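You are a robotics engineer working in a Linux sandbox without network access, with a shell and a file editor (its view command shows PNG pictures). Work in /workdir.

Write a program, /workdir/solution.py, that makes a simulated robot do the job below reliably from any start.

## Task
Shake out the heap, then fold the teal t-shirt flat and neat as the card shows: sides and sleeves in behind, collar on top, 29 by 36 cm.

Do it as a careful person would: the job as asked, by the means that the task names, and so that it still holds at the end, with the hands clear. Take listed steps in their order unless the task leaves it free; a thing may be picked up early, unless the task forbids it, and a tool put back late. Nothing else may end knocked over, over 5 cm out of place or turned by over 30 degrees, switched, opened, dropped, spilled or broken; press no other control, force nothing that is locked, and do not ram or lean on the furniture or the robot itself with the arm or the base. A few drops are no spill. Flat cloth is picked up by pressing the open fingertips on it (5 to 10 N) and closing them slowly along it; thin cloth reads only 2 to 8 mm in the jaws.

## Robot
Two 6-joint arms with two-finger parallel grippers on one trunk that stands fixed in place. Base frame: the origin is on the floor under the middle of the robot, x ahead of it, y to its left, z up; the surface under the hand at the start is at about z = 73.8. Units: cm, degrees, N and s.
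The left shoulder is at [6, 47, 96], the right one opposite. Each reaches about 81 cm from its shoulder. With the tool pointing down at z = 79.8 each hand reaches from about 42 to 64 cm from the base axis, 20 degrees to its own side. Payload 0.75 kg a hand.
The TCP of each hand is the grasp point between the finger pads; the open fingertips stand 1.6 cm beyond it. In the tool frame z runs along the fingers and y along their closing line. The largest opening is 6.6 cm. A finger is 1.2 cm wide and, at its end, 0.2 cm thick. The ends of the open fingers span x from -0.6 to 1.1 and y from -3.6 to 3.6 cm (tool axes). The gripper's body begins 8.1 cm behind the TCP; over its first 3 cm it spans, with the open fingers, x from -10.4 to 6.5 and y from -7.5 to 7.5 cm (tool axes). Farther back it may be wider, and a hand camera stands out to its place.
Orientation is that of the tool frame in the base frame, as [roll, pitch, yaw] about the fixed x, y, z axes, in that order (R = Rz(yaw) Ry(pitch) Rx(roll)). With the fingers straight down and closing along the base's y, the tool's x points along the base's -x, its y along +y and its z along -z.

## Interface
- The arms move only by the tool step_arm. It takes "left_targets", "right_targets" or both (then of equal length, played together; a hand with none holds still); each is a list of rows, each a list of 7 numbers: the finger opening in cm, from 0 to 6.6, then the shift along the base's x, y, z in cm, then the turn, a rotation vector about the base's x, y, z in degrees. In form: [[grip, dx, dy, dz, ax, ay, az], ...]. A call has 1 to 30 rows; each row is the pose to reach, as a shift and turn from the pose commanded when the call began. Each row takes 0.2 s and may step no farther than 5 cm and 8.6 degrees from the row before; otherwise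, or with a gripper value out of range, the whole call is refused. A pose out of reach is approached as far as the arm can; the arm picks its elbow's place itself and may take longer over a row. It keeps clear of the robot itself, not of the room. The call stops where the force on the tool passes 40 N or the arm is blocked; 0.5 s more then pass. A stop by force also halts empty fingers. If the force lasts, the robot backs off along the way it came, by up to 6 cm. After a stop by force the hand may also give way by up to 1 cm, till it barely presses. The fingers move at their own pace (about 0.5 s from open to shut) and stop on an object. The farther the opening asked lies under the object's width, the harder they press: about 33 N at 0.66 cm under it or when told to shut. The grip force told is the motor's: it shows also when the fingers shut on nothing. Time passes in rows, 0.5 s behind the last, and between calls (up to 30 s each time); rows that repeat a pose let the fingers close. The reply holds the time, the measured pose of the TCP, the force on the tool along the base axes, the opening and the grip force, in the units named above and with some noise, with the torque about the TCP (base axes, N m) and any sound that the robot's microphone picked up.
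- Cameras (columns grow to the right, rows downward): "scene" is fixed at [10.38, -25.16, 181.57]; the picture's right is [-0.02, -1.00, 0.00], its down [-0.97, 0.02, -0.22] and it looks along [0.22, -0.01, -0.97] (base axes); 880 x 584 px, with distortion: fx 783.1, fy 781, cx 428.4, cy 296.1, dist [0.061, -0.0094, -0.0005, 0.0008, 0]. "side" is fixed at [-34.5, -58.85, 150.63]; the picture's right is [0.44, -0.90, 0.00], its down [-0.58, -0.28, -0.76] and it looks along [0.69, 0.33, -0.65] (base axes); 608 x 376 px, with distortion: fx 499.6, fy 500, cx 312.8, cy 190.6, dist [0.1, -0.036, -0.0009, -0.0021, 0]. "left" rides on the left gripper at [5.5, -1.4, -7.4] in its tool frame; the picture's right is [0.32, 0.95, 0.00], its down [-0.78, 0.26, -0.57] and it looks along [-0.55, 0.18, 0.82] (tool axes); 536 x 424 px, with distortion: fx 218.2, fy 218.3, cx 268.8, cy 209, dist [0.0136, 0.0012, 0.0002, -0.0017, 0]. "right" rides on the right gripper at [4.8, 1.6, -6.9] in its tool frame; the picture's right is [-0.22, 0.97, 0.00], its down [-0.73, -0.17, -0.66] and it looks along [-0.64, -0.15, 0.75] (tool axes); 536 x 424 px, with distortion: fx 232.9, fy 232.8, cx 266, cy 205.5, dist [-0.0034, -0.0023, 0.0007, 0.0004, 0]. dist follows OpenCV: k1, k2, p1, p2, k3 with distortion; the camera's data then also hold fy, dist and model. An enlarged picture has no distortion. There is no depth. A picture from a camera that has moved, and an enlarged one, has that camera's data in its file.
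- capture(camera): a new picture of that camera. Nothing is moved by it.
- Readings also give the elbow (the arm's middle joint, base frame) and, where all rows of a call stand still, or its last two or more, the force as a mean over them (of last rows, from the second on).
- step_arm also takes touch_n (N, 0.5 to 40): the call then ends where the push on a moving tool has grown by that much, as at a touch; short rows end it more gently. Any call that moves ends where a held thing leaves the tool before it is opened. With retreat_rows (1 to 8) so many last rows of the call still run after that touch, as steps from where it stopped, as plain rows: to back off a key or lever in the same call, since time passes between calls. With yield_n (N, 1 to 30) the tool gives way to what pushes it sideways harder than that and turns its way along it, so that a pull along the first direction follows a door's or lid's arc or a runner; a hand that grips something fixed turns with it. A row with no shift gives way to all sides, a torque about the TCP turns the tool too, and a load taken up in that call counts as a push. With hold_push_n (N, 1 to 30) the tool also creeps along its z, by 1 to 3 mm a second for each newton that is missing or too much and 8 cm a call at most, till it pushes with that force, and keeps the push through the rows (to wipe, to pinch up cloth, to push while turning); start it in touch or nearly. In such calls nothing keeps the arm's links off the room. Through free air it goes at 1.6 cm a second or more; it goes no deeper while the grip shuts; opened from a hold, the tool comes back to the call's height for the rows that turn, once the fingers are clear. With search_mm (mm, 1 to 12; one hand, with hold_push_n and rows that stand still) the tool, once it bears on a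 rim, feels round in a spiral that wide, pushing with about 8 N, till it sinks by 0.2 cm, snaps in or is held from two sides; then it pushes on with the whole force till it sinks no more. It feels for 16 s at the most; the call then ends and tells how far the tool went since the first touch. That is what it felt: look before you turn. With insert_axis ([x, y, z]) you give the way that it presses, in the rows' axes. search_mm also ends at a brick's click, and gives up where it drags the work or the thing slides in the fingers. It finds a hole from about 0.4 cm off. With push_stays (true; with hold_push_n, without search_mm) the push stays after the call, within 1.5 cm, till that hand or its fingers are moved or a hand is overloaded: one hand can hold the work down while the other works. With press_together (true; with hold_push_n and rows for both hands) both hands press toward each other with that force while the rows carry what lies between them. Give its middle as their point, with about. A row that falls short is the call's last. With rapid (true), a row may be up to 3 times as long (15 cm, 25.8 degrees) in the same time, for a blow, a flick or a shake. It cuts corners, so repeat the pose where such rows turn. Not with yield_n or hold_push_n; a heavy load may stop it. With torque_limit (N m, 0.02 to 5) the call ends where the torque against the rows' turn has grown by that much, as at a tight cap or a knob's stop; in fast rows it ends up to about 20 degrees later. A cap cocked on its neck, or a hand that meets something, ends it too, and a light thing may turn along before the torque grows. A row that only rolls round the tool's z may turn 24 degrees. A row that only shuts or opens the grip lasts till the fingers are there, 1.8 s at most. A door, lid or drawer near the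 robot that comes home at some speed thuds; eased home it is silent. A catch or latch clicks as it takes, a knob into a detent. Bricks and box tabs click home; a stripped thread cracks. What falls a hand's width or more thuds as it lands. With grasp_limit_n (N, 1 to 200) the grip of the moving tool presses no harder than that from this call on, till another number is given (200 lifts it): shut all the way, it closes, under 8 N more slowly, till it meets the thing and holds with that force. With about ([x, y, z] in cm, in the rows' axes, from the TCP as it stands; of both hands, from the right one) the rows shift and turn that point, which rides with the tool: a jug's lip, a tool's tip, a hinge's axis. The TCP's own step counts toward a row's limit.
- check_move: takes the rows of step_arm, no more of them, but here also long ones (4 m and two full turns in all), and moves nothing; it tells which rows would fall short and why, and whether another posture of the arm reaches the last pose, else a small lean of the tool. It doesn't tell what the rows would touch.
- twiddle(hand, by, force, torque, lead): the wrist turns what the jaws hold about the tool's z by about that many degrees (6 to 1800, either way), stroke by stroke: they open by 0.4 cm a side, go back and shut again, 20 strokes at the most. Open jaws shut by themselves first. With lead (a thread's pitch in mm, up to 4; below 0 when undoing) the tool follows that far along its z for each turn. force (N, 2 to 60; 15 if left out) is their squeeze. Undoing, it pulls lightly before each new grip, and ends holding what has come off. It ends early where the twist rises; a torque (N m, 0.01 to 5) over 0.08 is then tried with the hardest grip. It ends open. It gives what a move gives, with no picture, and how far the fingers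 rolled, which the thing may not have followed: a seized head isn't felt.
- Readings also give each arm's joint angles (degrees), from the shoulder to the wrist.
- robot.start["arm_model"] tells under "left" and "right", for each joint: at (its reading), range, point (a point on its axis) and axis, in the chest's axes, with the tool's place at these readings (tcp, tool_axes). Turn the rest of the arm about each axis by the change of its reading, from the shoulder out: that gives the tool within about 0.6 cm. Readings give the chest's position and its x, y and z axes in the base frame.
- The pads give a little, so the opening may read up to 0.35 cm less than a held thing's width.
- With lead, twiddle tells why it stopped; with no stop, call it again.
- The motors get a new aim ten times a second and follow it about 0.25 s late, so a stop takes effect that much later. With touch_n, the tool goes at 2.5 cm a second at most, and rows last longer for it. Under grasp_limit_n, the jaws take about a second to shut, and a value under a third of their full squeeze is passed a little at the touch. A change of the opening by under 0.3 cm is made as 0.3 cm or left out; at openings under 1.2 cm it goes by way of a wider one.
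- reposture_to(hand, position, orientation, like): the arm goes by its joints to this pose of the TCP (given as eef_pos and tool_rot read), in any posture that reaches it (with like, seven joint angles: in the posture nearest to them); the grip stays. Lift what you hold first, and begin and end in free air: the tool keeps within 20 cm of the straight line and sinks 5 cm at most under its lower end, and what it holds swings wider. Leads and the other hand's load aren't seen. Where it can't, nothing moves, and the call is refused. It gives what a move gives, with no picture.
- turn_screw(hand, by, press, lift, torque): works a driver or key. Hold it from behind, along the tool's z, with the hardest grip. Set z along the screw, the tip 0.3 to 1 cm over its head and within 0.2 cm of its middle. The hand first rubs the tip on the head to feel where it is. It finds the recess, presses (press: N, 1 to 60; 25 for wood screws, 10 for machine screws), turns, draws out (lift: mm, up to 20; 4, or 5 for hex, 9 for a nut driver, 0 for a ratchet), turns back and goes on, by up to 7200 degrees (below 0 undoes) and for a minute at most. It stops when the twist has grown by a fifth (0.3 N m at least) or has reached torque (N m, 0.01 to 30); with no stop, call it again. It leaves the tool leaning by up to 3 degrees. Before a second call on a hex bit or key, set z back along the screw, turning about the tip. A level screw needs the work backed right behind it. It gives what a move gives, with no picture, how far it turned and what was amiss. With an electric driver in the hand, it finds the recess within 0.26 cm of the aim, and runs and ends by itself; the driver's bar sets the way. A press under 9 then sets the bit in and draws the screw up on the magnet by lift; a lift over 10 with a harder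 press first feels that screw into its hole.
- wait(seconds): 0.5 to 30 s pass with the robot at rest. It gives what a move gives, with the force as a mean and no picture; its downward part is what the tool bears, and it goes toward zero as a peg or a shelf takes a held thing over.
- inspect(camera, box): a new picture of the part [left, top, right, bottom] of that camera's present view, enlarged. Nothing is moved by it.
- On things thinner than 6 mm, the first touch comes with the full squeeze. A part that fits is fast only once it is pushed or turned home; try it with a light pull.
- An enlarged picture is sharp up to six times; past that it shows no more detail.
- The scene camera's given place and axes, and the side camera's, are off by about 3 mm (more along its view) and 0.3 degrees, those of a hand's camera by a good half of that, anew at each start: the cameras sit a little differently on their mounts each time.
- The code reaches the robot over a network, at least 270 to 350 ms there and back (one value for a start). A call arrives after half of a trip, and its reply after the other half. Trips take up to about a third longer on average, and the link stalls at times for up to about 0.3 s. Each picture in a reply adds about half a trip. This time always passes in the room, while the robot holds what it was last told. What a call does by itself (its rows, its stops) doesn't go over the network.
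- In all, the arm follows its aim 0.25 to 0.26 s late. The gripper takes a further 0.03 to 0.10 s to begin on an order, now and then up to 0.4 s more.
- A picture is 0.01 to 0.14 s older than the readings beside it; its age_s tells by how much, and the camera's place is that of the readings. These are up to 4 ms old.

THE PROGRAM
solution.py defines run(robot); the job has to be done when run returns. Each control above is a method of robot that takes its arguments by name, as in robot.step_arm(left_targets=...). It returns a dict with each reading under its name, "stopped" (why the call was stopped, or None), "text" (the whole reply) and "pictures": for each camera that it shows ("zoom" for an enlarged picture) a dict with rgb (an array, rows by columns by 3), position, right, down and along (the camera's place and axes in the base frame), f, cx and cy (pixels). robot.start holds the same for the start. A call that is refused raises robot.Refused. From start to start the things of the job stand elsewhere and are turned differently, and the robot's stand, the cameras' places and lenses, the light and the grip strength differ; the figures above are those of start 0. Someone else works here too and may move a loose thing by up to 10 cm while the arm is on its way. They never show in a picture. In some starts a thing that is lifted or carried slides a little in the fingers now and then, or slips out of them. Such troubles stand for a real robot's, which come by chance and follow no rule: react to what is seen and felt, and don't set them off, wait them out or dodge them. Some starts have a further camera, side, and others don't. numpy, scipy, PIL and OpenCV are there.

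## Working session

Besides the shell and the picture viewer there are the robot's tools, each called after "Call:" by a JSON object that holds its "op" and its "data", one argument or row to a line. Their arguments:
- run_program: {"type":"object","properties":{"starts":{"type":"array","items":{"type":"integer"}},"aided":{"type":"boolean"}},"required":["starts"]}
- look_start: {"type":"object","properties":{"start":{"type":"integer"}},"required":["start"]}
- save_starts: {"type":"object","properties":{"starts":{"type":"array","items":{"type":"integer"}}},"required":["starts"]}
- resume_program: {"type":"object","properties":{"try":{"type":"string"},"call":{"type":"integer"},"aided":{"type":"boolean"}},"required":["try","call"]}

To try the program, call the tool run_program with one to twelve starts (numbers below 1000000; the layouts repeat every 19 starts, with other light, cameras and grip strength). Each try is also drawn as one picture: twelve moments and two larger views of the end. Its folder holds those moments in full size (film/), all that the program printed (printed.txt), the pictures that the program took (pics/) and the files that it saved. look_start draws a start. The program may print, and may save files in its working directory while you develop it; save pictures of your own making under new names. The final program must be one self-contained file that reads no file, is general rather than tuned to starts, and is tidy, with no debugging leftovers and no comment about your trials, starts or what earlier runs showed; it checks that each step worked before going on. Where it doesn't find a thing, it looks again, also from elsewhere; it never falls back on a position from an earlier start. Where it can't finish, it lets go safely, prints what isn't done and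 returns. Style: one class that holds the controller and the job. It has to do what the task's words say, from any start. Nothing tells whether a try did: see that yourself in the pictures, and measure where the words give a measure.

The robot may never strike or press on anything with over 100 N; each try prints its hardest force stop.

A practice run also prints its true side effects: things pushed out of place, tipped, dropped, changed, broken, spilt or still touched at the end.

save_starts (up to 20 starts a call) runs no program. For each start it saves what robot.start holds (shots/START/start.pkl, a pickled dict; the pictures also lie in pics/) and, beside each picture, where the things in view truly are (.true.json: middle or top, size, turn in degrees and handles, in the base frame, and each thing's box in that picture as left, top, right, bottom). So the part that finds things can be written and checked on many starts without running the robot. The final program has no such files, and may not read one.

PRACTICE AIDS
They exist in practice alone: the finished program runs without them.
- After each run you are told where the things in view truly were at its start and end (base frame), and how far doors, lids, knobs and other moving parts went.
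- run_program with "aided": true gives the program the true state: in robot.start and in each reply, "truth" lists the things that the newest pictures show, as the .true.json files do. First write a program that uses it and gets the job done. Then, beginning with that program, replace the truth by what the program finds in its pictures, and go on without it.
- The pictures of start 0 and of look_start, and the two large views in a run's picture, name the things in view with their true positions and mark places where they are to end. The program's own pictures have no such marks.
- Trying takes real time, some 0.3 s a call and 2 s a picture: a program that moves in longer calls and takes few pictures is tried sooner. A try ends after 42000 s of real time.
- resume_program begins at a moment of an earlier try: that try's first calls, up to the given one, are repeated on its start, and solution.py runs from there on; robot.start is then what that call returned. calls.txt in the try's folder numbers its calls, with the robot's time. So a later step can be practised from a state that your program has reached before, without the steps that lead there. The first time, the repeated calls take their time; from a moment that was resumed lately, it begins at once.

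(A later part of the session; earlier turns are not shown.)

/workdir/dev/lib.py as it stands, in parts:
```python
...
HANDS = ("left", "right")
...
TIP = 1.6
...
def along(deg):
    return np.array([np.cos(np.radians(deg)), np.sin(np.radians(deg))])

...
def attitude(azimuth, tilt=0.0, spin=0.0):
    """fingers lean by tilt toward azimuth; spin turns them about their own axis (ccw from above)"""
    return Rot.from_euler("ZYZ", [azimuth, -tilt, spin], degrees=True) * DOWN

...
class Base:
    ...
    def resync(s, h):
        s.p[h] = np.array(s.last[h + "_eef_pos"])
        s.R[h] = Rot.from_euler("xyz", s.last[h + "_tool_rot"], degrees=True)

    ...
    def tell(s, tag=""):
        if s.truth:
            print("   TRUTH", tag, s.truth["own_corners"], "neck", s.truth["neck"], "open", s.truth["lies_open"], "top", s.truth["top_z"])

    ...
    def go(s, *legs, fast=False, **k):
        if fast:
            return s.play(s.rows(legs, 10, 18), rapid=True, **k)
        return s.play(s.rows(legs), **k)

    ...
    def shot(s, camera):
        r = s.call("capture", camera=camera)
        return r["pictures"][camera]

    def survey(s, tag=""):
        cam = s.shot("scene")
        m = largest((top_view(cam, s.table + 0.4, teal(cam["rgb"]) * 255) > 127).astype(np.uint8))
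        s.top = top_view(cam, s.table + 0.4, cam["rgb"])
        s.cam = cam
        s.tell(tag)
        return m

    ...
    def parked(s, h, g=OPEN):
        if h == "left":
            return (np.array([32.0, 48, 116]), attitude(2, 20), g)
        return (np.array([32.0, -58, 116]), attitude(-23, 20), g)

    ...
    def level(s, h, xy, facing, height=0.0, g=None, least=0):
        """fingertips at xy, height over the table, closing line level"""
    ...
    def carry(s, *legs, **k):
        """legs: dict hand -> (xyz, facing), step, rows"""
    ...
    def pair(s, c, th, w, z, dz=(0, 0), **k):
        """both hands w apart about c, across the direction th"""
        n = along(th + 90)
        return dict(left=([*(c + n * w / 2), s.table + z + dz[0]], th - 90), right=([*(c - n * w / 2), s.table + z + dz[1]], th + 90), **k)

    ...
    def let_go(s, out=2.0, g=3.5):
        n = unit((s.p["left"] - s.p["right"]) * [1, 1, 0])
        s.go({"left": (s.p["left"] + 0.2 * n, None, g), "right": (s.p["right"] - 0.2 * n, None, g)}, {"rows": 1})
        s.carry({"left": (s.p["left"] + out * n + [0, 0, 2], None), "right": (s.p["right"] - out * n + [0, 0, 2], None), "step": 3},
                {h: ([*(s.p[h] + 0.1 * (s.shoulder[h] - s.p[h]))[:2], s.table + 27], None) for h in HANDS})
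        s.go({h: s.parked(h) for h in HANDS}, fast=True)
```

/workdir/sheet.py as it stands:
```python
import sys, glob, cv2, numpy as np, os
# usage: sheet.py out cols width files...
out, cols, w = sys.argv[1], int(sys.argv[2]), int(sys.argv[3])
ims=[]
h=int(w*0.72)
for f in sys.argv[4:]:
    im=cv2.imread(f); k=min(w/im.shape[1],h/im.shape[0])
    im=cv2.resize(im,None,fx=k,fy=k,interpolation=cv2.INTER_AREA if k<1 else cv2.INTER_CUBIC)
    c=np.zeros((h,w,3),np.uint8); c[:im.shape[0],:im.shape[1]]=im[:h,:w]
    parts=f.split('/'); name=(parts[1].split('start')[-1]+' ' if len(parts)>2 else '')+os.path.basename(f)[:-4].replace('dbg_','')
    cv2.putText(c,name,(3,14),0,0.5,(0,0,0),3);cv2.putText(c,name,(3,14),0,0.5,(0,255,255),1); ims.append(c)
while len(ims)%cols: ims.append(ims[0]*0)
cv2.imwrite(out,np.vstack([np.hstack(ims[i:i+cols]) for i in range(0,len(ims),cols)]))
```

View /workdir/view/a.png

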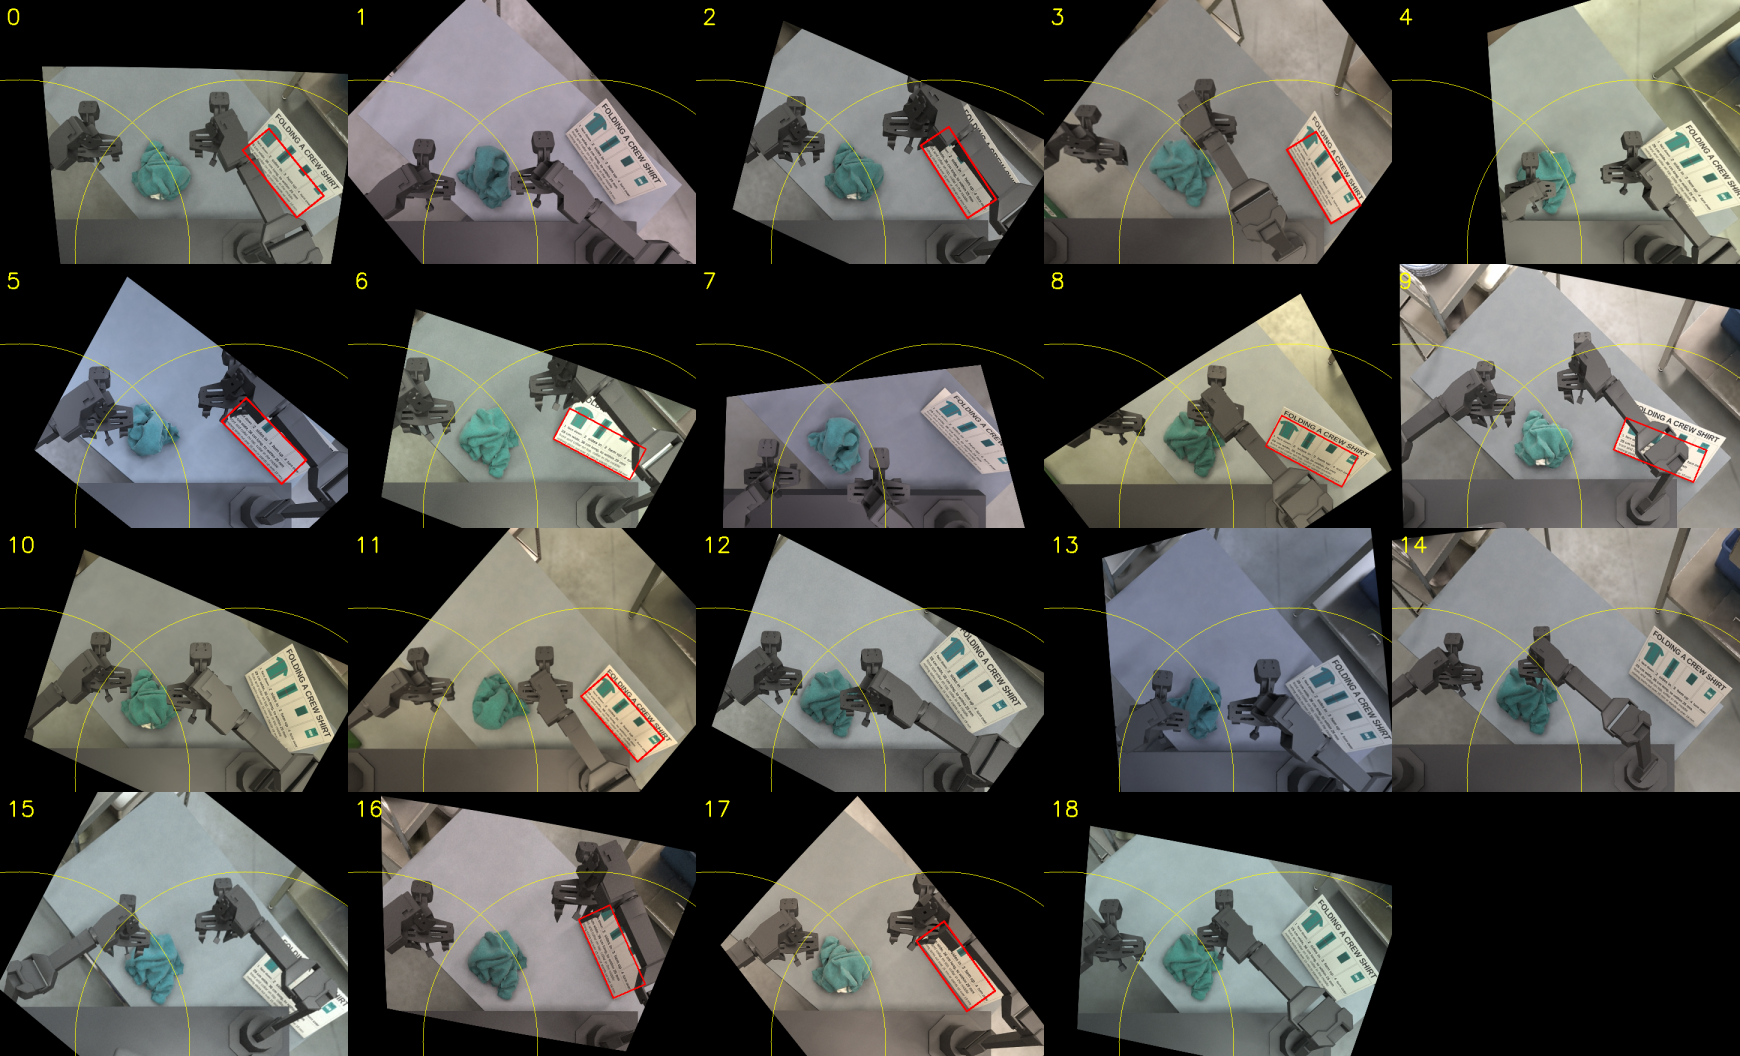

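```bash
cd /workdir; cat > dev/e15.py <<'EOF'

def scoop(s, spots, opening=5.0, gap=1.0, steps=8):
    """spots: hand -> (edge xy, inward heading, facing, opening)"""
    goal = {}
    for h, (xy, inward, f, g) in spots.items():
        goal[h] = s.level(h, xy + (g / 2 - gap) * along(inward), f, g=g)
    s.go({h: (p + [0, 0, 12], R, g) for h, (p, R, g) in goal.items()}, {**{h: (p + [0, 0, 2.5], R) for h, (p, R, _) in goal.items()}, "step": 4}, fast=True)
    s.shot("right")
    for h in goal:
        s.resync(h)
    s.go({**{h: (p + [0, 0, 0.8], R) for h, (p, R, _) in goal.items()}, "rows": 2}, {"rows": 5}, hold_push_n=4)
    s.shot("right")
    for h in goal:
        s.resync(h)
    s.go({**{h: (s.p[h] + [*(0.5 * spots[h][3] * along(spots[h][1])), -0.3], None, 0) for h in goal}, "rows": steps})
    s.go({h: (None, None, 0) for h in goal})
    s.shot("right"); s.shot("left")

def run(robot):
    s = Base(robot)
    th = 25; d = along(th)
    A = np.array([27.6, -0.6]); B = np.array([57.7, 13.4])
    scoop(s, {"left": (B, th + 180, th - 90, 4.0), "right": (A, th, th + 90, 5.6)})
    w = np.linalg.norm((s.p["left"] - s.p["right"])[:2]); print("w", w)
    def P(a, z, w, **k):
        leg = s.pair(c + a * along(th), th, w, z, **k)
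        return {**leg, **{h: (leg[h][0], leg[h][1] + 90) for h in HANDS}}
    c = (s.p["left"] + s.p["right"])[:2] / 2; th -= 90
    s.carry(P(0, 12, w + 1, step=3))
    s.shot("right"); s.survey("lift")
    legs = [P(5, 35, w + 2.5)]
    th = -20; c = np.array([35, -4.])
    s.carry(*legs, P(0, 56, w + 2.5), P(0, 52, w + 2.5, step=8), P(0, 58, w + 2.5, step=8), {"rows": 2})
    s.survey("hang"); s.shot("side")
    s.carry(P(0, 53, w + 2.5), P(4, 49, w + 2.5, step=3), P(10, 46, w + 2.5, step=3), P(30, 30.5, w + 2.5, step=4), P(29, 28, w + 2.5, step=3))
    s.survey("turn")
    s.carry(P(21, 25, w + 2.5, step=4), P(6, 11, w + 2, step=4), P(1, 4, w + 1, step=3), P(0, 2.8, w, step=1))
    s.let_go()
    s.survey("done"); s.shot("side")
EOF
cat dev/lib.py dev/e15.py > solution.py; python3 dev/mock.py 015_start0 2>&1 | grep -E "MOCK|Error|UNREA"
```

```text
(no output)
```

Call:
{"op": "resume_program", "data": {
  "try": "015_start0",
  "call": 45,
  "aided": true
}}

```text
start 0: the program ran to its end; ended at 151 s after 22 calls; force stops 0; side effects: none; picture: runs/017_start0/film.png
truly, at the start (base frame, cm): teal t-shirt middle [35.5, -13.3, 78.2], its own corners (two of the hem, then the upper outer ends) [[42.1, -20.0, 74.2], [33.3, -13.7, 74.0], [50.2, -11.4, 75.0], [35.3, -22.4, 74.0]], the middle of its top edge [30.8, -2.9, 74.3], 12% lying open; folding card middle [37.9, -62.9, 83.7], turned -141.0 degrees
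truly, at the end (base frame, cm): teal t-shirt middle [39.5, -18.1, 76.5], its own corners (two of the hem, then the upper outer ends) [[40.7, -32.6, 74.0], [21.2, -1.1, 75.3], [43.9, -25.0, 77.3], [27.3, -21.6, 74.0]], the middle of its top edge [39.4, -26.8, 77.3], 19% lying open; folding card middle [37.9, -62.9, 83.7], turned -141.0 degrees
3, 0.1] w 0.00 gf 26.0 | r [31.3, 0.4, 82.05] err [-0.3 -0.8 -3.8] F [1.0, 1.3, 0.0] w 0.28 gf 32.0 STOPPED stopped in row 4 (left hand): the held thing left the tool; the commanded pose is now the measured one stopped in row 4 (left hand): the held thing left the tool; the commanded pose is now the measured one
#10 capture real 4/116
#11 capture real 6/122
   TRUTH lift [[43.6, -34.4, 74.0], [26.9, 4.3, 71.1], [32.7, 10.8, 63.4], [52.3, -32.7, 76.0]] neck [32.6, -13.0, 75.8] open 0.46 top 83.0
#12 step_arm real 37/159 t=136.1 | l [40.58, 8.69, 132.72] err [ 0.8 -0.3  0.9] F [-3.0, 2.2, -3.6] w 0.00 gf 26.2 | r [30.6, -16.44, 132.51] err [0.3 0.6 0.7] F [-1.1, -2.1, -4.9] w 0.28 gf 32.2
#13 capture real 5/165
   TRUTH hang [[44.5, -33.9, 74.0], [19.7, -6.0, 74.3], [30.3, -17.8, 111.7], [29.4, -20.7, 83.5]] neck [26.1, -17.7, 120.7] open 0.14 top 133.7
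#14 capture real 5/170
#15 step_arm real 29/199 t=140.9 | l [67.82, -1.33, 104.01] err [ 0.8 -0.4  2.2] F [-1.5, 1.8, 1.9] w 0.00 gf 25.8 | r [58.24, -27.02, 105.23] err [ 0.7 -0.1  3.4] F [0.8, -0.3, 1.6] w 0.28 gf 32.5 left hand out of reach, approached as far as the arm can: row 13 (row 13: the arm is stretched; short by 0.8 cm and 1.0 degrees)
#16 capture real 4/203
   TRUTH turn [[44.5, -34.0, 74.0], [20.7, -5.4, 75.3], [48.6, -28.0, 86.1], [30.4, -23.4, 74.0]] neck [56.0, -33.3, 93.4] open 0.21 top 106.1
#17 step_arm real 46/249 t=145.4 | l [39.02, 8.48, 78.3] err [-0.3  0.6  1.7] F [-0.6, 1.2, 0.4] w 0.00 gf 26.1 | r [31.38, -16.31, 76.93] err [ 0.7 -0.5  0.3] F [0.5, -2.3, 7.2] w 0.28 gf 32.2
#18 step_arm real 21/270 t=146.6 | l [39.02, 8.47, 78.2] err [-0.4  0.4  1.6] F [-0.4, 1.0, 1.2] w 3.50 gf 0.1 | r [31.21, -16.17, 76.76] err [ 0.6 -0.1  0.2] F [1.0, 0.1, 5.1] w 3.45 gf 0.0
#19 step_arm real 27/296 t=148.5 | l [35.93, 12.29, 100.98] err [-0.1  0.3  0.2] F [0.3, -0.4, -0.6] w 3.50 gf 0.0 | r [28.54, -19.36, 99.62] err [ 0.4 -0.2 -1.2] F [0.2, 1.0, -0.8] w 3.48 gf 0.1
#20 step_arm real 10/306 t=150.1 | l [34.47, 26.24, 108.09] err [  2.5 -21.8  -7.9] F [2.1, -2.1, 1.3] w 4.70 gf 0.1 | r [29.68, -30.77, 105.13] err [ -2.3  27.2 -10.9] F [1.6, 2.0, 1.1] w 4.78 gf 0.2 right hand out of reach, approached as far as the arm can: row 4 (row 4: joint 6 at its end (1 is at the shoulder); short by 3.8 cm and 16.0 degrees)
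#21 capture real 2/308
   TRUTH done [[40.7, -32.6, 74.0], [21.2, -1.1, 75.3], [43.9, -25.0, 77.3], [27.3, -21.6, 74.0]] neck [39.4, -26.8, 77.3] open 0.19 top 81.9
#22 capture real 1/308
```

```bash
cd /workdir; head -12 runs/017_start0/printed.txt | cut -c1-300; ls runs/017_start0/pics; python3 sheet.py view/a.png 3 600 $(ls runs/017_start0/pics/*.png | head -6)
```

```text
#1 step_arm real 3/3 t=120.7 | l [56.29, 13.23, 77.67] err [-0.4  0.1 -0.2] F [0.1, -0.5, 1.2] w 4.00 gf 0.1 | r [29.3, -0.07, 78.64] err [ 0.1 -0.2  0.7] F [-0.2, 0.6, 1.7] w 5.70 gf 0.0
#2 capture real 2/5
#3 step_arm real 24/29 t=124.0 | l [56.76, 12.87, 75.98] err [ 0.1 -0.3 -0.2] F [-1.2, 1.6, 8.4] w 4.00 gf 0.7 | r [29.53, 0.19, 75.65] err [ 0.3  0.  -0.5] F [0.6, -0.8, 7.1] w 5.38 gf 0.7
#4 capture real 6/35
#5 step_arm real 32/67 t=127.1 | l [55.7, 12.42, 76.02] err [0.8 0.4 0.3] F [5.8, -3.0, 9.6] w 0.45 gf 6.1 | r [31.56, 1.65, 75.65] err [-0.5  0.3  0.3] F [-2.3, -4.6, 9.2] w 0.70 gf 4.0
#6 step_arm real 12/79 t=128.2 | l [55.7, 12.42, 76.02] err [0.8 0.4 0.3] F [6.3, -3.4, 10.3] w 0.45 gf 6.6 | r [31.57, 1.65, 75.65] err [-0.5  0.3  0.3] F [-3.4, -5.3, 8.8] w 0.70 gf 4.1
#7 capture real 5/84
#8 capture real 6/90
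w 25.2375656163813
#9 step_arm real 22/112 t=131.3 | l [54.97, 12.85, 81.96] err [-0.4  0.6 -3.8] F [4.5, -2.3, 0.1] w 0.00 gf 26.0 | r [31.3, 0.4, 82.05] err [-0.3 -0.8 -3.8] F [1.0, 1.3, 0.0] w 0.28 gf 32.0 STOPPED stopped in row 4 (left hand): the held thing left the tool; the commanded pose is now the measured one
#10 capture real 4/116
#11 capture real 6/122
071_right.json
071_right.png
074_right.json
074_right.png
077_right.json
077_right.png
078_left.json
078_left.png
081_right.json
081_right.png
082_scene.json
082_scene.png
084_scene.json
084_scene.png
085_side.json
085_side.png
087_scene.json
087_scene.png
093_scene.json
093_scene.png
094_side.json
094_side.png
```

View /workdir/view/a.png

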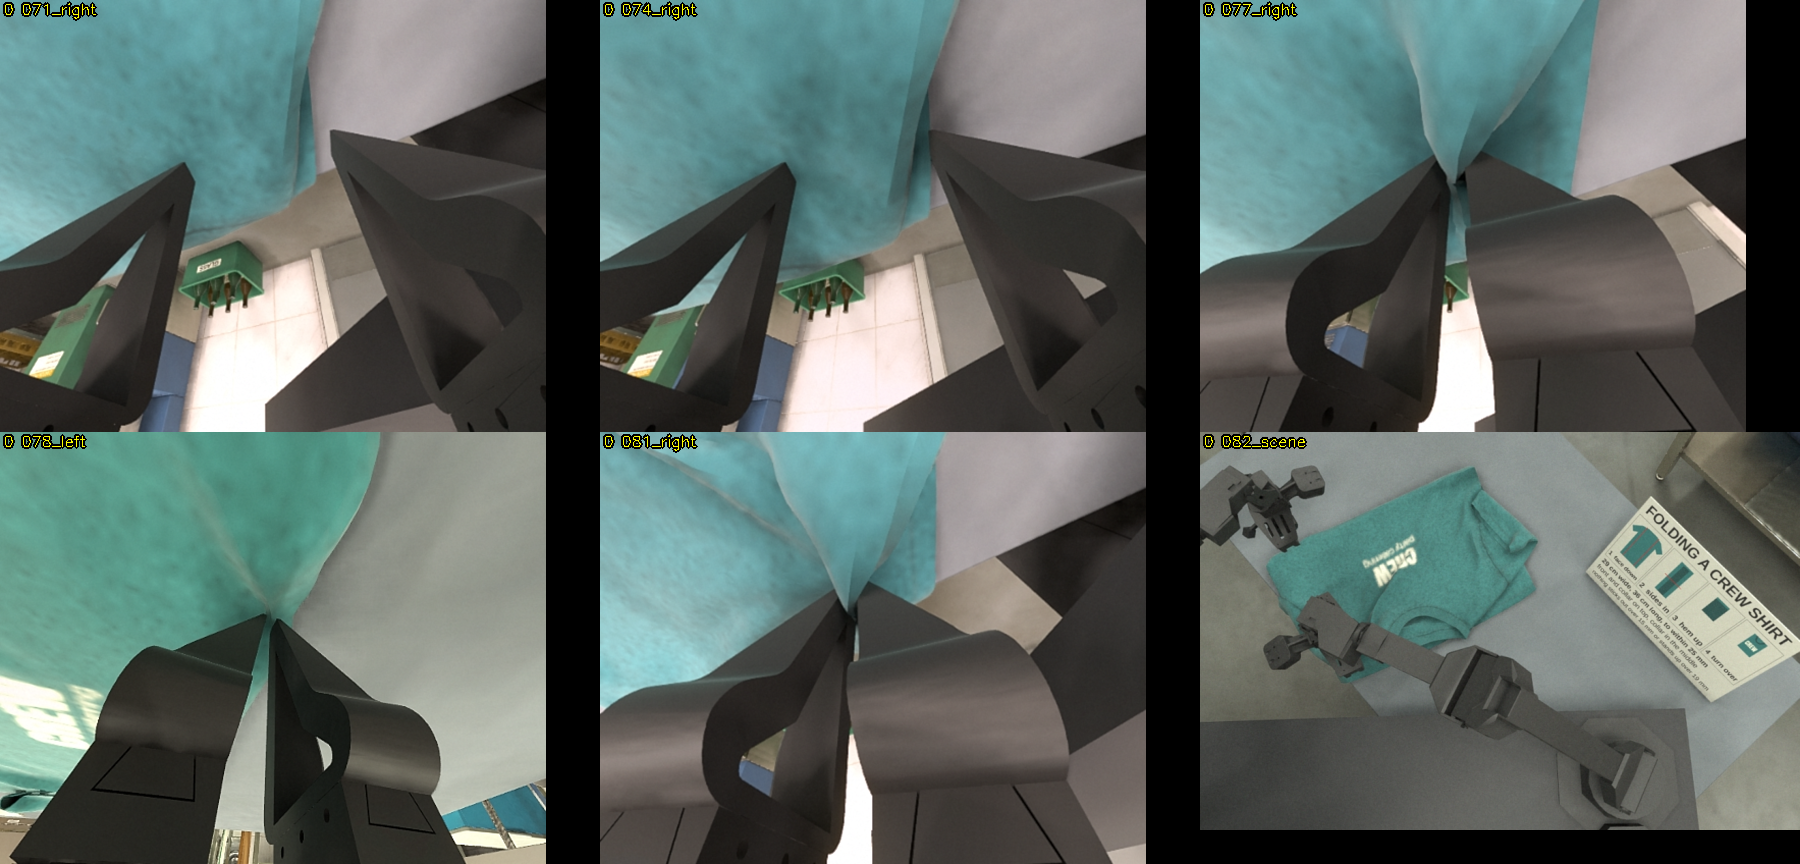

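```bash
cd /workdir; cat > dev/e16.py <<'EOF'

def spade(s, h, xy, inward, facing, lean, g, height=0.0, tilt=0):
    """pose with the outer fingertip at xy"""
    u = np.append(along(inward), 0)
    R = Rot.from_rotvec(np.cross([0, 0, -1.0], u) * lean, degrees=True) * attitude(facing, tilt)
    y = R.apply([0, 1.0, 0]); y *= np.sign(y @ u)
    return (np.array([*xy, s.table + height]) + y * (g / 2 + 0.2) - TIP * R.apply([0, 0, 1.0]), R, g)

def run(robot):
    s = Base(robot)
    th = 25; d = along(th); n = along(th + 90)
    A = np.array([27.6, -0.6]); A2 = A - 29 * n
    J = {"left": (A, th - 90, 15), "right": (A2, th + 90, 35)}
    S = lambda a, g, z=0, **k: {**{h: spade(s, h, p + a * d, th, f, lean, g, z) for h, (p, f, lean) in J.items()}, **k}
    s.carry({h: ([*(p + 2 * d), s.table + 18], f) for h, (p, f, _) in J.items()})
    s.go(S(-1.5, 5, 10), S(-1.5, 5, 2.0, step=3), S(-1.5, 5, -0.7, step=1))
    s.shot("right"); s.shot("left")
    s.go(S(3, 5, -0.7, step=0.8))
    s.shot("right"); s.shot("left")
    s.go(S(3, 1.2, -0.7, rows=4))
    s.go(S(3, 0, -0.3), {"rows": 2})
    s.shot("right"); s.shot("left")
    s.go(S(3, 0, 10, step=3))
    s.shot("right"); s.shot("left"); s.survey("lift"); s.shot("side")
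EOF
cat dev/lib.py dev/e16.py > solution.py; python3 dev/mock.py 015_start0 2>&1 | grep -E "MOCK|Error|UNREA"
```

```text
   MOCK short right 5 [ 39.7 -27.   84. ] [ 33.   8. 136. -80.   5.  -3.]
   MOCK short right 2 [ 41.9 -25.9  82.7] [ 32.  14. 131. -89.   4.   5.]
```

Call:
{"op": "resume_program", "data": {
  "try": "015_start0",
  "call": 45,
  "aided": true
}}

```text
start 0: the program ran to its end; ended at 138 s after 16 calls; force stops 1, the hardest at 40 N; side effects: crew shirt is still touched; picture: runs/018_start0/film.png
truly, at the start (base frame, cm): teal t-shirt middle [35.5, -13.3, 78.2], its own corners (two of the hem, then the upper outer ends) [[42.1, -20.0, 74.2], [33.3, -13.7, 74.0], [50.2, -11.4, 75.0], [35.3, -22.4, 74.0]], the middle of its top edge [30.8, -2.9, 74.3], 12% lying open; folding card middle [37.9, -62.9, 83.7], turned -141.0 degrees
truly, at the end (base frame, cm): teal t-shirt middle [47.4, -7.6, 75.3], its own corners (two of the hem, then the upper outer ends) [[42.0, -31.8, 76.9], [25.3, 5.3, 73.1], [31.6, 10.2, 64.7], [51.6, -32.4, 77.3]], the middle of its top edge [33.0, -13.5, 81.5], 44% lying open; folding card middle [37.9, -62.9, 83.7], turned -141.0 degrees
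#1 step_arm real 2/2 t=121.2 | l [29.31, 0.58, 91.41] err [-0.1  0.3 -0.4] F [-1.9, 3.3, -0.2] w 6.60 gf 0.1 | r [41.18, -26.23, 92.33] err [-0.5 -0.2  0.5] F [-2.3, -0.9, 0.8] w 6.60 gf 0.0
#2 step_arm real 7/9 t=125.0 | l [27.93, -0.49, 76.19] err [-0.3 -0.2  0.8] F [-1.3, 2.5, 12.5] w 4.95 gf 0.1 | r [39.29, -26.8, 76.92] err [-0.4  0.2  1. ] F [-0.5, -0.4, 1.8] w 5.00 gf 0.0
#3 capture real 5/14
#4 capture real 5/19
#5 step_arm real 14/33 t=127.6 | l [28.21, -0.46, 76.22] err [-4.1 -2.1  0.9] F [0.7, 0.2, 4.2] w 4.97 gf 0.0 | r [39.6, -26.64, 76.81] err [-4.1 -1.6  0.9] F [-4.4, -2.5, 6.7] w 5.00 gf 0.2 STOPPED stopped in row 4 (right hand): the force on the tool passed its limit at 40 N (the readings are from after the stop); the commanded pose is now the measured one stopped in row 4 (right hand): the force on the tool passed its limit at 40 N (the readings are from after the stop); the commanded pose is now the measured one
#6 capture real 4/37
#7 capture real 5/42
#8 step_arm real 16/58 t=130.3 | l [29.95, 0.25, 75.79] err [-0.7 -0.6  0.9] F [-2.6, 1.7, 8.2] w 1.07 gf 0.3 | r [42.68, -25.26, 75.84] err [0.3 0.5 1. ] F [-3.1, -0.5, 14.2] w 1.05 gf 0.1
#9 step_arm real 15/73 t=131.8 | l [29.97, 0.23, 75.74] err [-0.1 -0.3  0.6] F [-0.7, 2.2, 5.8] w 0.40 gf 7.9 | r [42.65, -25.33, 75.74] err [0.8 0.6 0.8] F [2.4, 2.1, 8.3] w 0.45 gf 11.3
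#10 capture real 3/76
#11 capture real 6/82
#12 step_arm real 23/105 t=135.1 | l [29.92, 0.68, 83.92] err [-0.2  0.1 -1.5] F [0.3, -0.6, -1.6] w 0.38 gf 6.9 | r [41.9, -26.07, 84.53] err [ 0.  -0.1 -0.7] F [-0.2, 0.2, -1.1] w 0.30 gf 5.4
#13 capture real 4/109
#14 capture real 5/115
#15 capture real 6/121
   TRUTH lift [[42.0, -31.8, 76.9], [25.3, 5.3, 73.1], [31.6, 10.2, 64.7], [51.6, -32.4, 77.3]] neck [33.0, -13.5, 81.5] open 0.44 top 84.2
#16 capture real 6/127
```

```bash
cd /workdir; grep -v capture runs/018_start0/printed.txt | cut -c1-400; python3 sheet.py view/a.png 4 450 $(ls runs/018_start0/pics/*right.png) $(ls runs/018_start0/pics/*left.png) $(ls runs/018_start0/pics/*_s*.png)
```

```text
#1 step_arm real 2/2 t=121.2 | l [29.31, 0.58, 91.41] err [-0.1  0.3 -0.4] F [-1.9, 3.3, -0.2] w 6.60 gf 0.1 | r [41.18, -26.23, 92.33] err [-0.5 -0.2  0.5] F [-2.3, -0.9, 0.8] w 6.60 gf 0.0
#2 step_arm real 7/9 t=125.0 | l [27.93, -0.49, 76.19] err [-0.3 -0.2  0.8] F [-1.3, 2.5, 12.5] w 4.95 gf 0.1 | r [39.29, -26.8, 76.92] err [-0.4  0.2  1. ] F [-0.5, -0.4, 1.8] w 5.00 gf 0.0
#5 step_arm real 14/33 t=127.6 | l [28.21, -0.46, 76.22] err [-4.1 -2.1  0.9] F [0.7, 0.2, 4.2] w 4.97 gf 0.0 | r [39.6, -26.64, 76.81] err [-4.1 -1.6  0.9] F [-4.4, -2.5, 6.7] w 5.00 gf 0.2 STOPPED stopped in row 4 (right hand): the force on the tool passed its limit at 40 N (the readings are from after the stop); the commanded pose is now the measured one stopped in row 4 (right hand): the force
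#8 step_arm real 16/58 t=130.3 | l [29.95, 0.25, 75.79] err [-0.7 -0.6  0.9] F [-2.6, 1.7, 8.2] w 1.07 gf 0.3 | r [42.68, -25.26, 75.84] err [0.3 0.5 1. ] F [-3.1, -0.5, 14.2] w 1.05 gf 0.1
#9 step_arm real 15/73 t=131.8 | l [29.97, 0.23, 75.74] err [-0.1 -0.3  0.6] F [-0.7, 2.2, 5.8] w 0.40 gf 7.9 | r [42.65, -25.33, 75.74] err [0.8 0.6 0.8] F [2.4, 2.1, 8.3] w 0.45 gf 11.3
#12 step_arm real 23/105 t=135.1 | l [29.92, 0.68, 83.92] err [-0.2  0.1 -1.5] F [0.3, -0.6, -1.6] w 0.38 gf 6.9 | r [41.9, -26.07, 84.53] err [ 0.  -0.1 -0.7] F [-0.2, 0.2, -1.1] w 0.30 gf 5.4
   TRUTH lift [[42.0, -31.8, 76.9], [25.3, 5.3, 73.1], [31.6, 10.2, 64.7], [51.6, -32.4, 77.3]] neck [33.0, -13.5, 81.5] open 0.44 top 84.2
```

View /workdir/view/a.png

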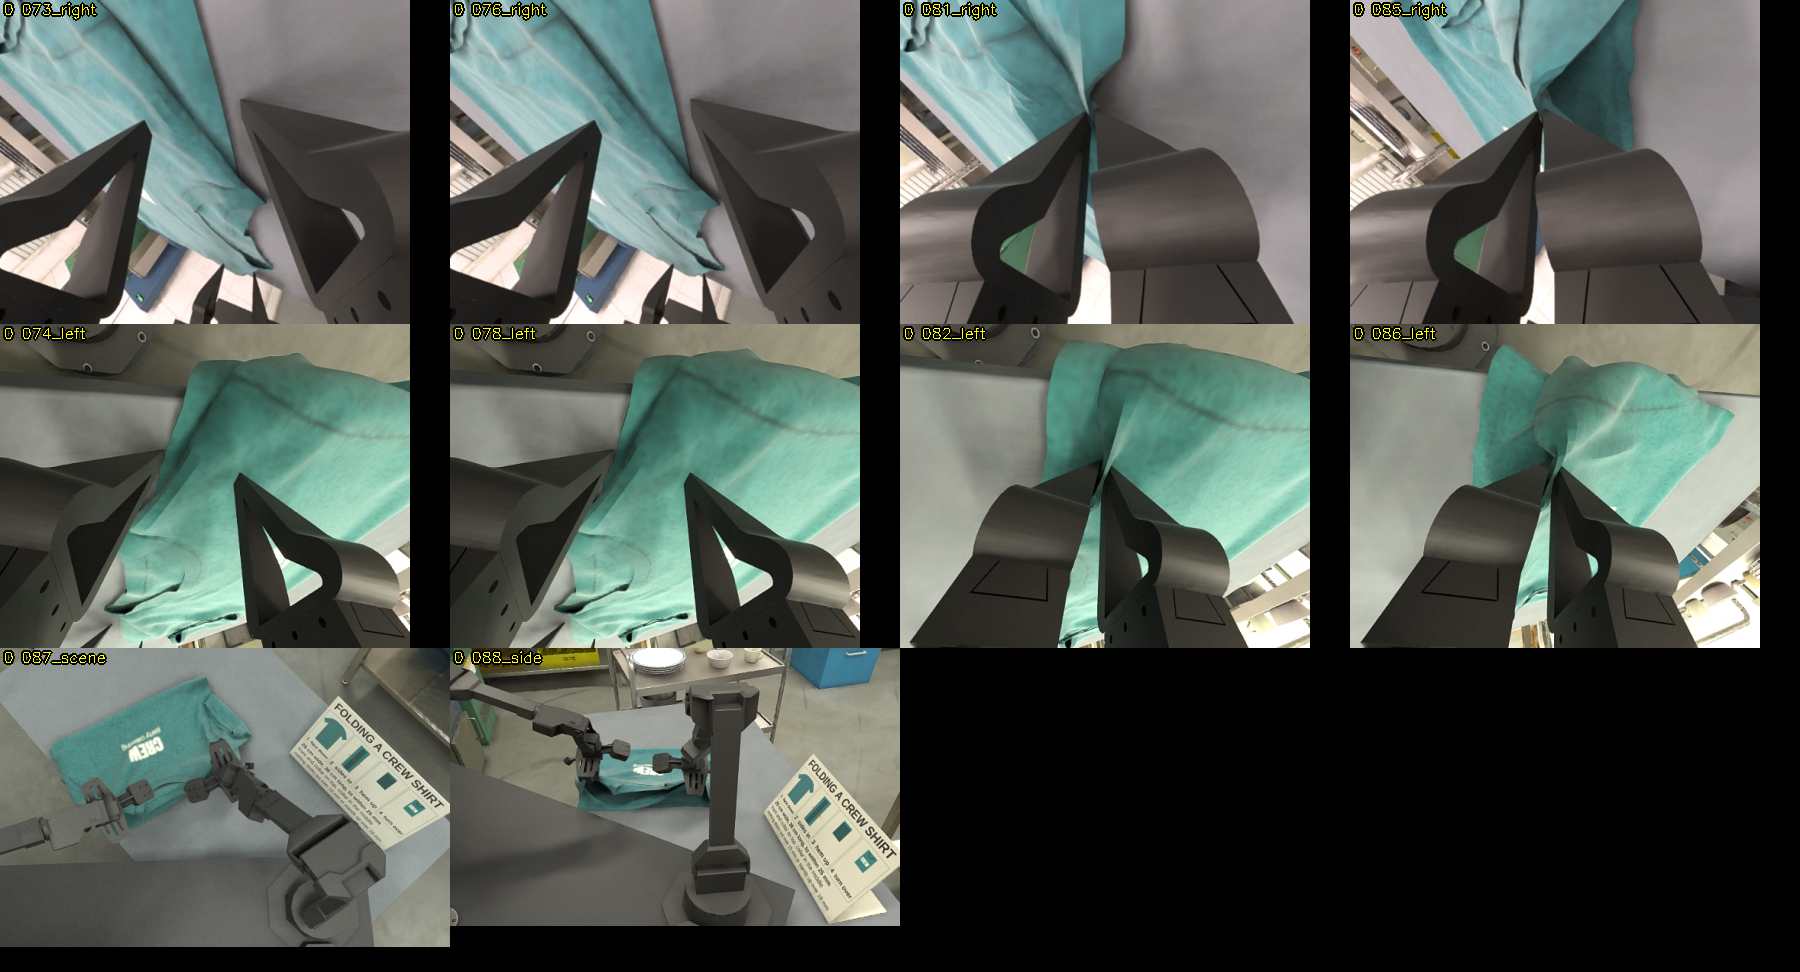

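```bash
cd /workdir; python3 - <<'EOF'
t=open('dev/e16.py').read()
i=t.index('def run')
open('dev/e17.py','w').write(t[:i]+'''def run(robot):
    s = Base(robot)
    th = 25; d = along(th); n = along(th + 90)
    A = np.array([27.6, -0.6]); A2 = A - 29 * n
    J = {"left": (A, th - 90, 12), "right": (A2, th + 90, 12)}
    S = lambda a, g, z=0, **k: {**{h: spade(s, h, p + a * d, th, f, lean, g, z) for h, (p, f, lean) in J.items()}, **k}
    s.carry({h: ([*(p + 2 * d), s.table + 18], f) for h, (p, f, _) in J.items()})
    s.go(S(-1.5, 6.6, 10), S(-1.5, 6.6, 2.0, step=3), S(-1.5, 6.6, 0.3, step=1))
    for h in HANDS: s.resync(h)
    s.go({**{h: () for h in HANDS}, "rows": 8}, hold_push_n=4)
    s.shot("right"); s.shot("left")
    for h in HANDS: s.resync(h)
    D = np.append(d, 0)
    s.go({h: (s.p[h] - [0, 0, 0.4],) for h in HANDS}, {**{h: (s.p[h] + 1.0 * D - [0, 0, 0.7], None, 3.5) for h in HANDS}, "rows": 5})
    s.shot("right"); s.shot("left")
    s.go({**{h: (s.p[h] + 1.0 * D - [0, 0, 0.2], None, 1.5) for h in HANDS}, "rows": 4})
    s.shot("right"); s.shot("left")
    s.go({h: (None, None, 0) for h in HANDS}, grasp_limit_n=30)
    s.go({**{h: (s.p[h] + [0, 0, 10],) for h in HANDS}, "step": 3})
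    s.shot("right"); s.shot("left"); s.tell()
''')
EOF
cat dev/lib.py dev/e17.py > solution.py; python3 dev/mock.py 015_start0 2>&1 | grep -E "MOCK|Error|UNREA"
```

```text
(no output)
```

Call:
{"op": "resume_program", "data": {
  "try": "015_start0",
  "call": 45,
  "aided": true
}}

```text
start 0: the program ran to its end; ended at 142 s after 15 calls; force stops 1, the hardest at 56 N; side effects: crew shirt is still touched; picture: runs/019_start0/film.png
truly, at the start (base frame, cm): teal t-shirt middle [35.5, -13.3, 78.2], its own corners (two of the hem, then the upper outer ends) [[42.1, -20.0, 74.2], [33.3, -13.7, 74.0], [50.2, -11.4, 75.0], [35.3, -22.4, 74.0]], the middle of its top edge [30.8, -2.9, 74.3], 12% lying open; folding card middle [37.9, -62.9, 83.7], turned -141.0 degrees
truly, at the end (base frame, cm): teal t-shirt middle [45.9, -7.9, 75.8], its own corners (two of the hem, then the upper outer ends) [[40.5, -33.5, 78.1], [26.9, 1.4, 78.3], [30.1, 8.6, 65.5], [49.5, -32.8, 77.1]], the middle of its top edge [33.2, -13.5, 82.5], 42% lying open; folding card middle [37.9, -62.9, 83.7], turned -141.0 degrees
#1 step_arm real 2/2 t=121.1 | l [29.26, 0.66, 91.4] err [-0.2  0.4 -0.4] F [-1.8, 3.1, -0.3] w 6.60 gf 0.1 | r [41.09, -26.22, 92.4] err [-0.6 -0.2  0.6] F [-2.3, -0.8, 0.7] w 6.60 gf 0.0
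#2 step_arm real 5/7 t=123.4 | l [28.81, 0.07, 76.38] err [-0.2 -0.  -0. ] F [0.4, -0.3, 2.0] w 6.60 gf 0.1 | r [41.13, -26.16, 77.36] err [-0.2  0.1  1. ] F [0.2, -0.1, 1.6] w 6.60 gf 0.0
#3 step_arm real 23/30 t=125.9 | l [28.88, -0.02, 76.32] err [ 0.1 -0.1 -0.1] F [-0.6, 0.0, 6.5] w 6.58 gf 0.1 | r [41.0, -26.27, 76.07] err [-0.1 -0.1 -1.3] F [-3.4, -2.9, 7.6] w 6.60 gf 0.1
#4 capture real 4/35
#5 capture real 5/40
#6 step_arm real 19/59 t=128.8 | l [28.75, -0.07, 76.03] err [-1.  -0.5  0.4] F [0.9, -0.6, 5.1] w 4.10 gf 0.0 | r [40.84, -26.35, 75.74] err [-1.1 -0.5  0.4] F [-4.3, -2.7, 9.4] w 3.90 gf 2.6 STOPPED stopped in row 5 (right hand): the force on the tool passed its limit at 56 N (the readings are from after the stop); the commanded pose is now the measured one stopped in row 5 (right hand): the force on the tool passed its limit at 56 N (the readings are from after the stop); the commanded pose is now the measured one
#7 capture real 4/63
#8 capture real 5/68
#9 step_arm real 24/92 t=132.1 | l [29.51, 0.18, 75.9] err [-0.1 -0.2  0.1] F [0.3, -1.0, -0.1] w 1.55 gf 0.3 | r [41.75, -25.84, 75.84] err [0.  0.1 0.3] F [-0.6, -0.1, 0.9] w 1.32 gf 0.5
#10 capture real 5/97
#11 capture real 7/104
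#12 step_arm real 74/179 t=139.1 | l [29.56, 0.21, 75.9] err [-0.1 -0.1  0.1] F [0.3, -1.5, 3.8] w 0.40 gf 32.7 | r [41.73, -25.82, 75.84] err [-0.   0.1  0.3] F [-0.9, -1.8, 2.0] w 0.42 gf 6.5
#13 step_arm real 19/198 t=140.8 | l [29.6, 0.55, 84.46] err [-0.1  0.2 -1.4] F [0.9, -0.8, -1.1] w 0.40 gf 33.0 | r [41.64, -25.9, 84.81] err [-0.1  0.  -0.7] F [-0.3, 0.7, -1.4] w 0.40 gf 5.2
#14 capture real 4/202
#15 capture real 5/208
   TRUTH  [[40.5, -33.5, 78.1], [26.9, 1.4, 78.3], [30.1, 8.6, 65.5], [49.5, -32.8, 77.1]] neck [33.2, -13.5, 82.5] open 0.42 top 85.3
```

```bash
cd /workdir; python3 sheet.py view/a.png 4 450 $(ls runs/019_start0/pics/*right.png) $(ls runs/019_start0/pics/*left.png)
```

```text
(no output)
```

View /workdir/view/a.png

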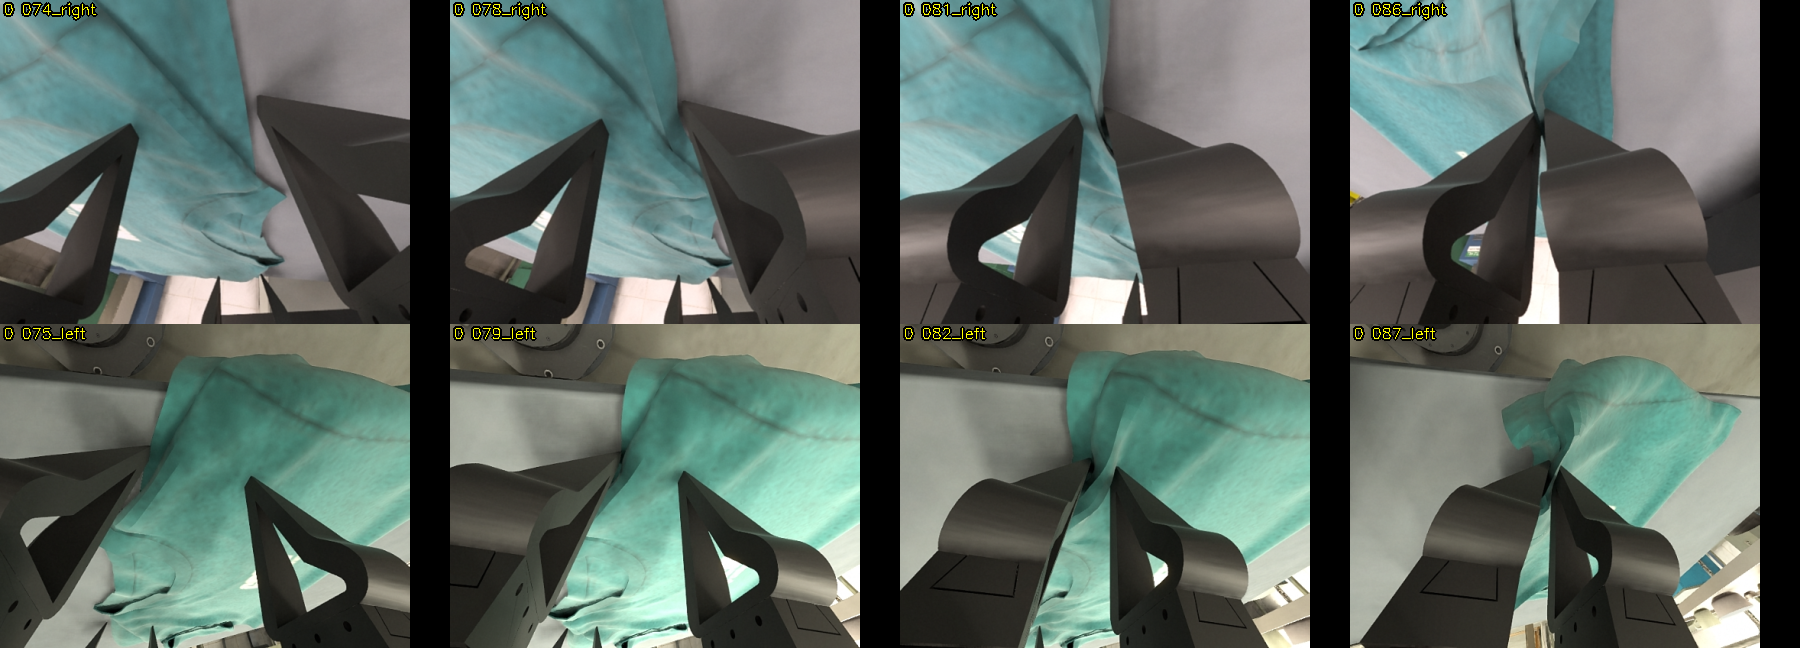

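```bash
cd /workdir; python3 - <<'EOF'
t=open('dev/e16.py').read()
i=t.index('def run')
open('dev/e18.py','w').write(t[:i]+'''def run(robot):
    s = Base(robot)
    th = 25; d = along(th); n = along(th + 90)
    A = np.array([27.6, -0.6]); B = np.array([57.7, 13.4]) - 1.8 * d
    S = lambda z, **k: dict(right=spade(s, "right", A - 1.2 * d, th, th + 90, 10, 6.6, z), left=s.level("left", B, th - 90, z, 4.5), **k)
    s.carry(dict(right=([*(A + 2 * d), s.table + 18], th + 90), left=([*B, s.table + 18], th - 90)))
    s.go(S(10), S(2.0, step=3), S(0.3, step=1))
    for h in HANDS: s.resync(h)
    s.go({**{h: () for h in HANDS}, "rows": 8}, hold_push_n=4)
    s.shot("right")
    for h in HANDS: s.resync(h)
    D = np.append(d, 0)
    s.go(dict(right=(s.p["right"] + 1.8 * D - [0, 0, 0.45], None, 1.5), left=(s.p["left"] - [0, 0, 0.3], None, 1.5), rows=8))
    s.shot("right")
    s.go({h: (None, None, 0) for h in HANDS})
    w = np.linalg.norm((s.p["left"] - s.p["right"])[:2]); print("w", w)
    def P(a, z, w, **k):
        leg = s.pair(c + a * along(th), th, w, z, **k)
        return {**leg, **{h: (leg[h][0], leg[h][1] + 90) for h in HANDS}}
    c = (s.p["left"] + s.p["right"])[:2] / 2; th -= 90
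    s.carry(P(0, 12, w + 1, step=3))
    s.shot("right"); s.shot("left"); s.tell()
    legs = [P(5, 35, w + 2.5)]
    th = -20; c = np.array([35, -4.])
    s.carry(*legs, P(0, 56, w + 2.5), P(0, 52, w + 2.5, step=8), P(0, 58, w + 2.5, step=8), {"rows": 2})
    s.shot("side"); s.tell()
    s.carry(P(0, 53, w + 2.5), P(4, 49, w + 2.5, step=3), P(10, 46, w + 2.5, step=3), P(28, 30.5, w + 2.5, step=4), P(27, 28, w + 2.5, step=3),
            P(19, 25, w + 2.5, step=4), P(4, 11, w + 2, step=4), P(-1, 4, w + 1, step=3), P(-2, 2.8, w, step=1))
    s.let_go()
    s.survey("done"); s.shot("side")
''')
t=open('dev/lib.py').read()
t=t.replace('''        s.go({h: s.parked(h) for h in HANDS}, fast=True)
''','''        s.carry(dict(left=([32, 48, 116], 2), right=([32, -58, 116], -23), step=10))
''')
open('dev/lib.py','w').write(t)
EOF
cat dev/lib.py dev/e18.py > solution.py; python3 dev/mock.py 015_start0 2>&1 | grep -E "MOCK|Error|UNREA"
```

```text
(no output)
```

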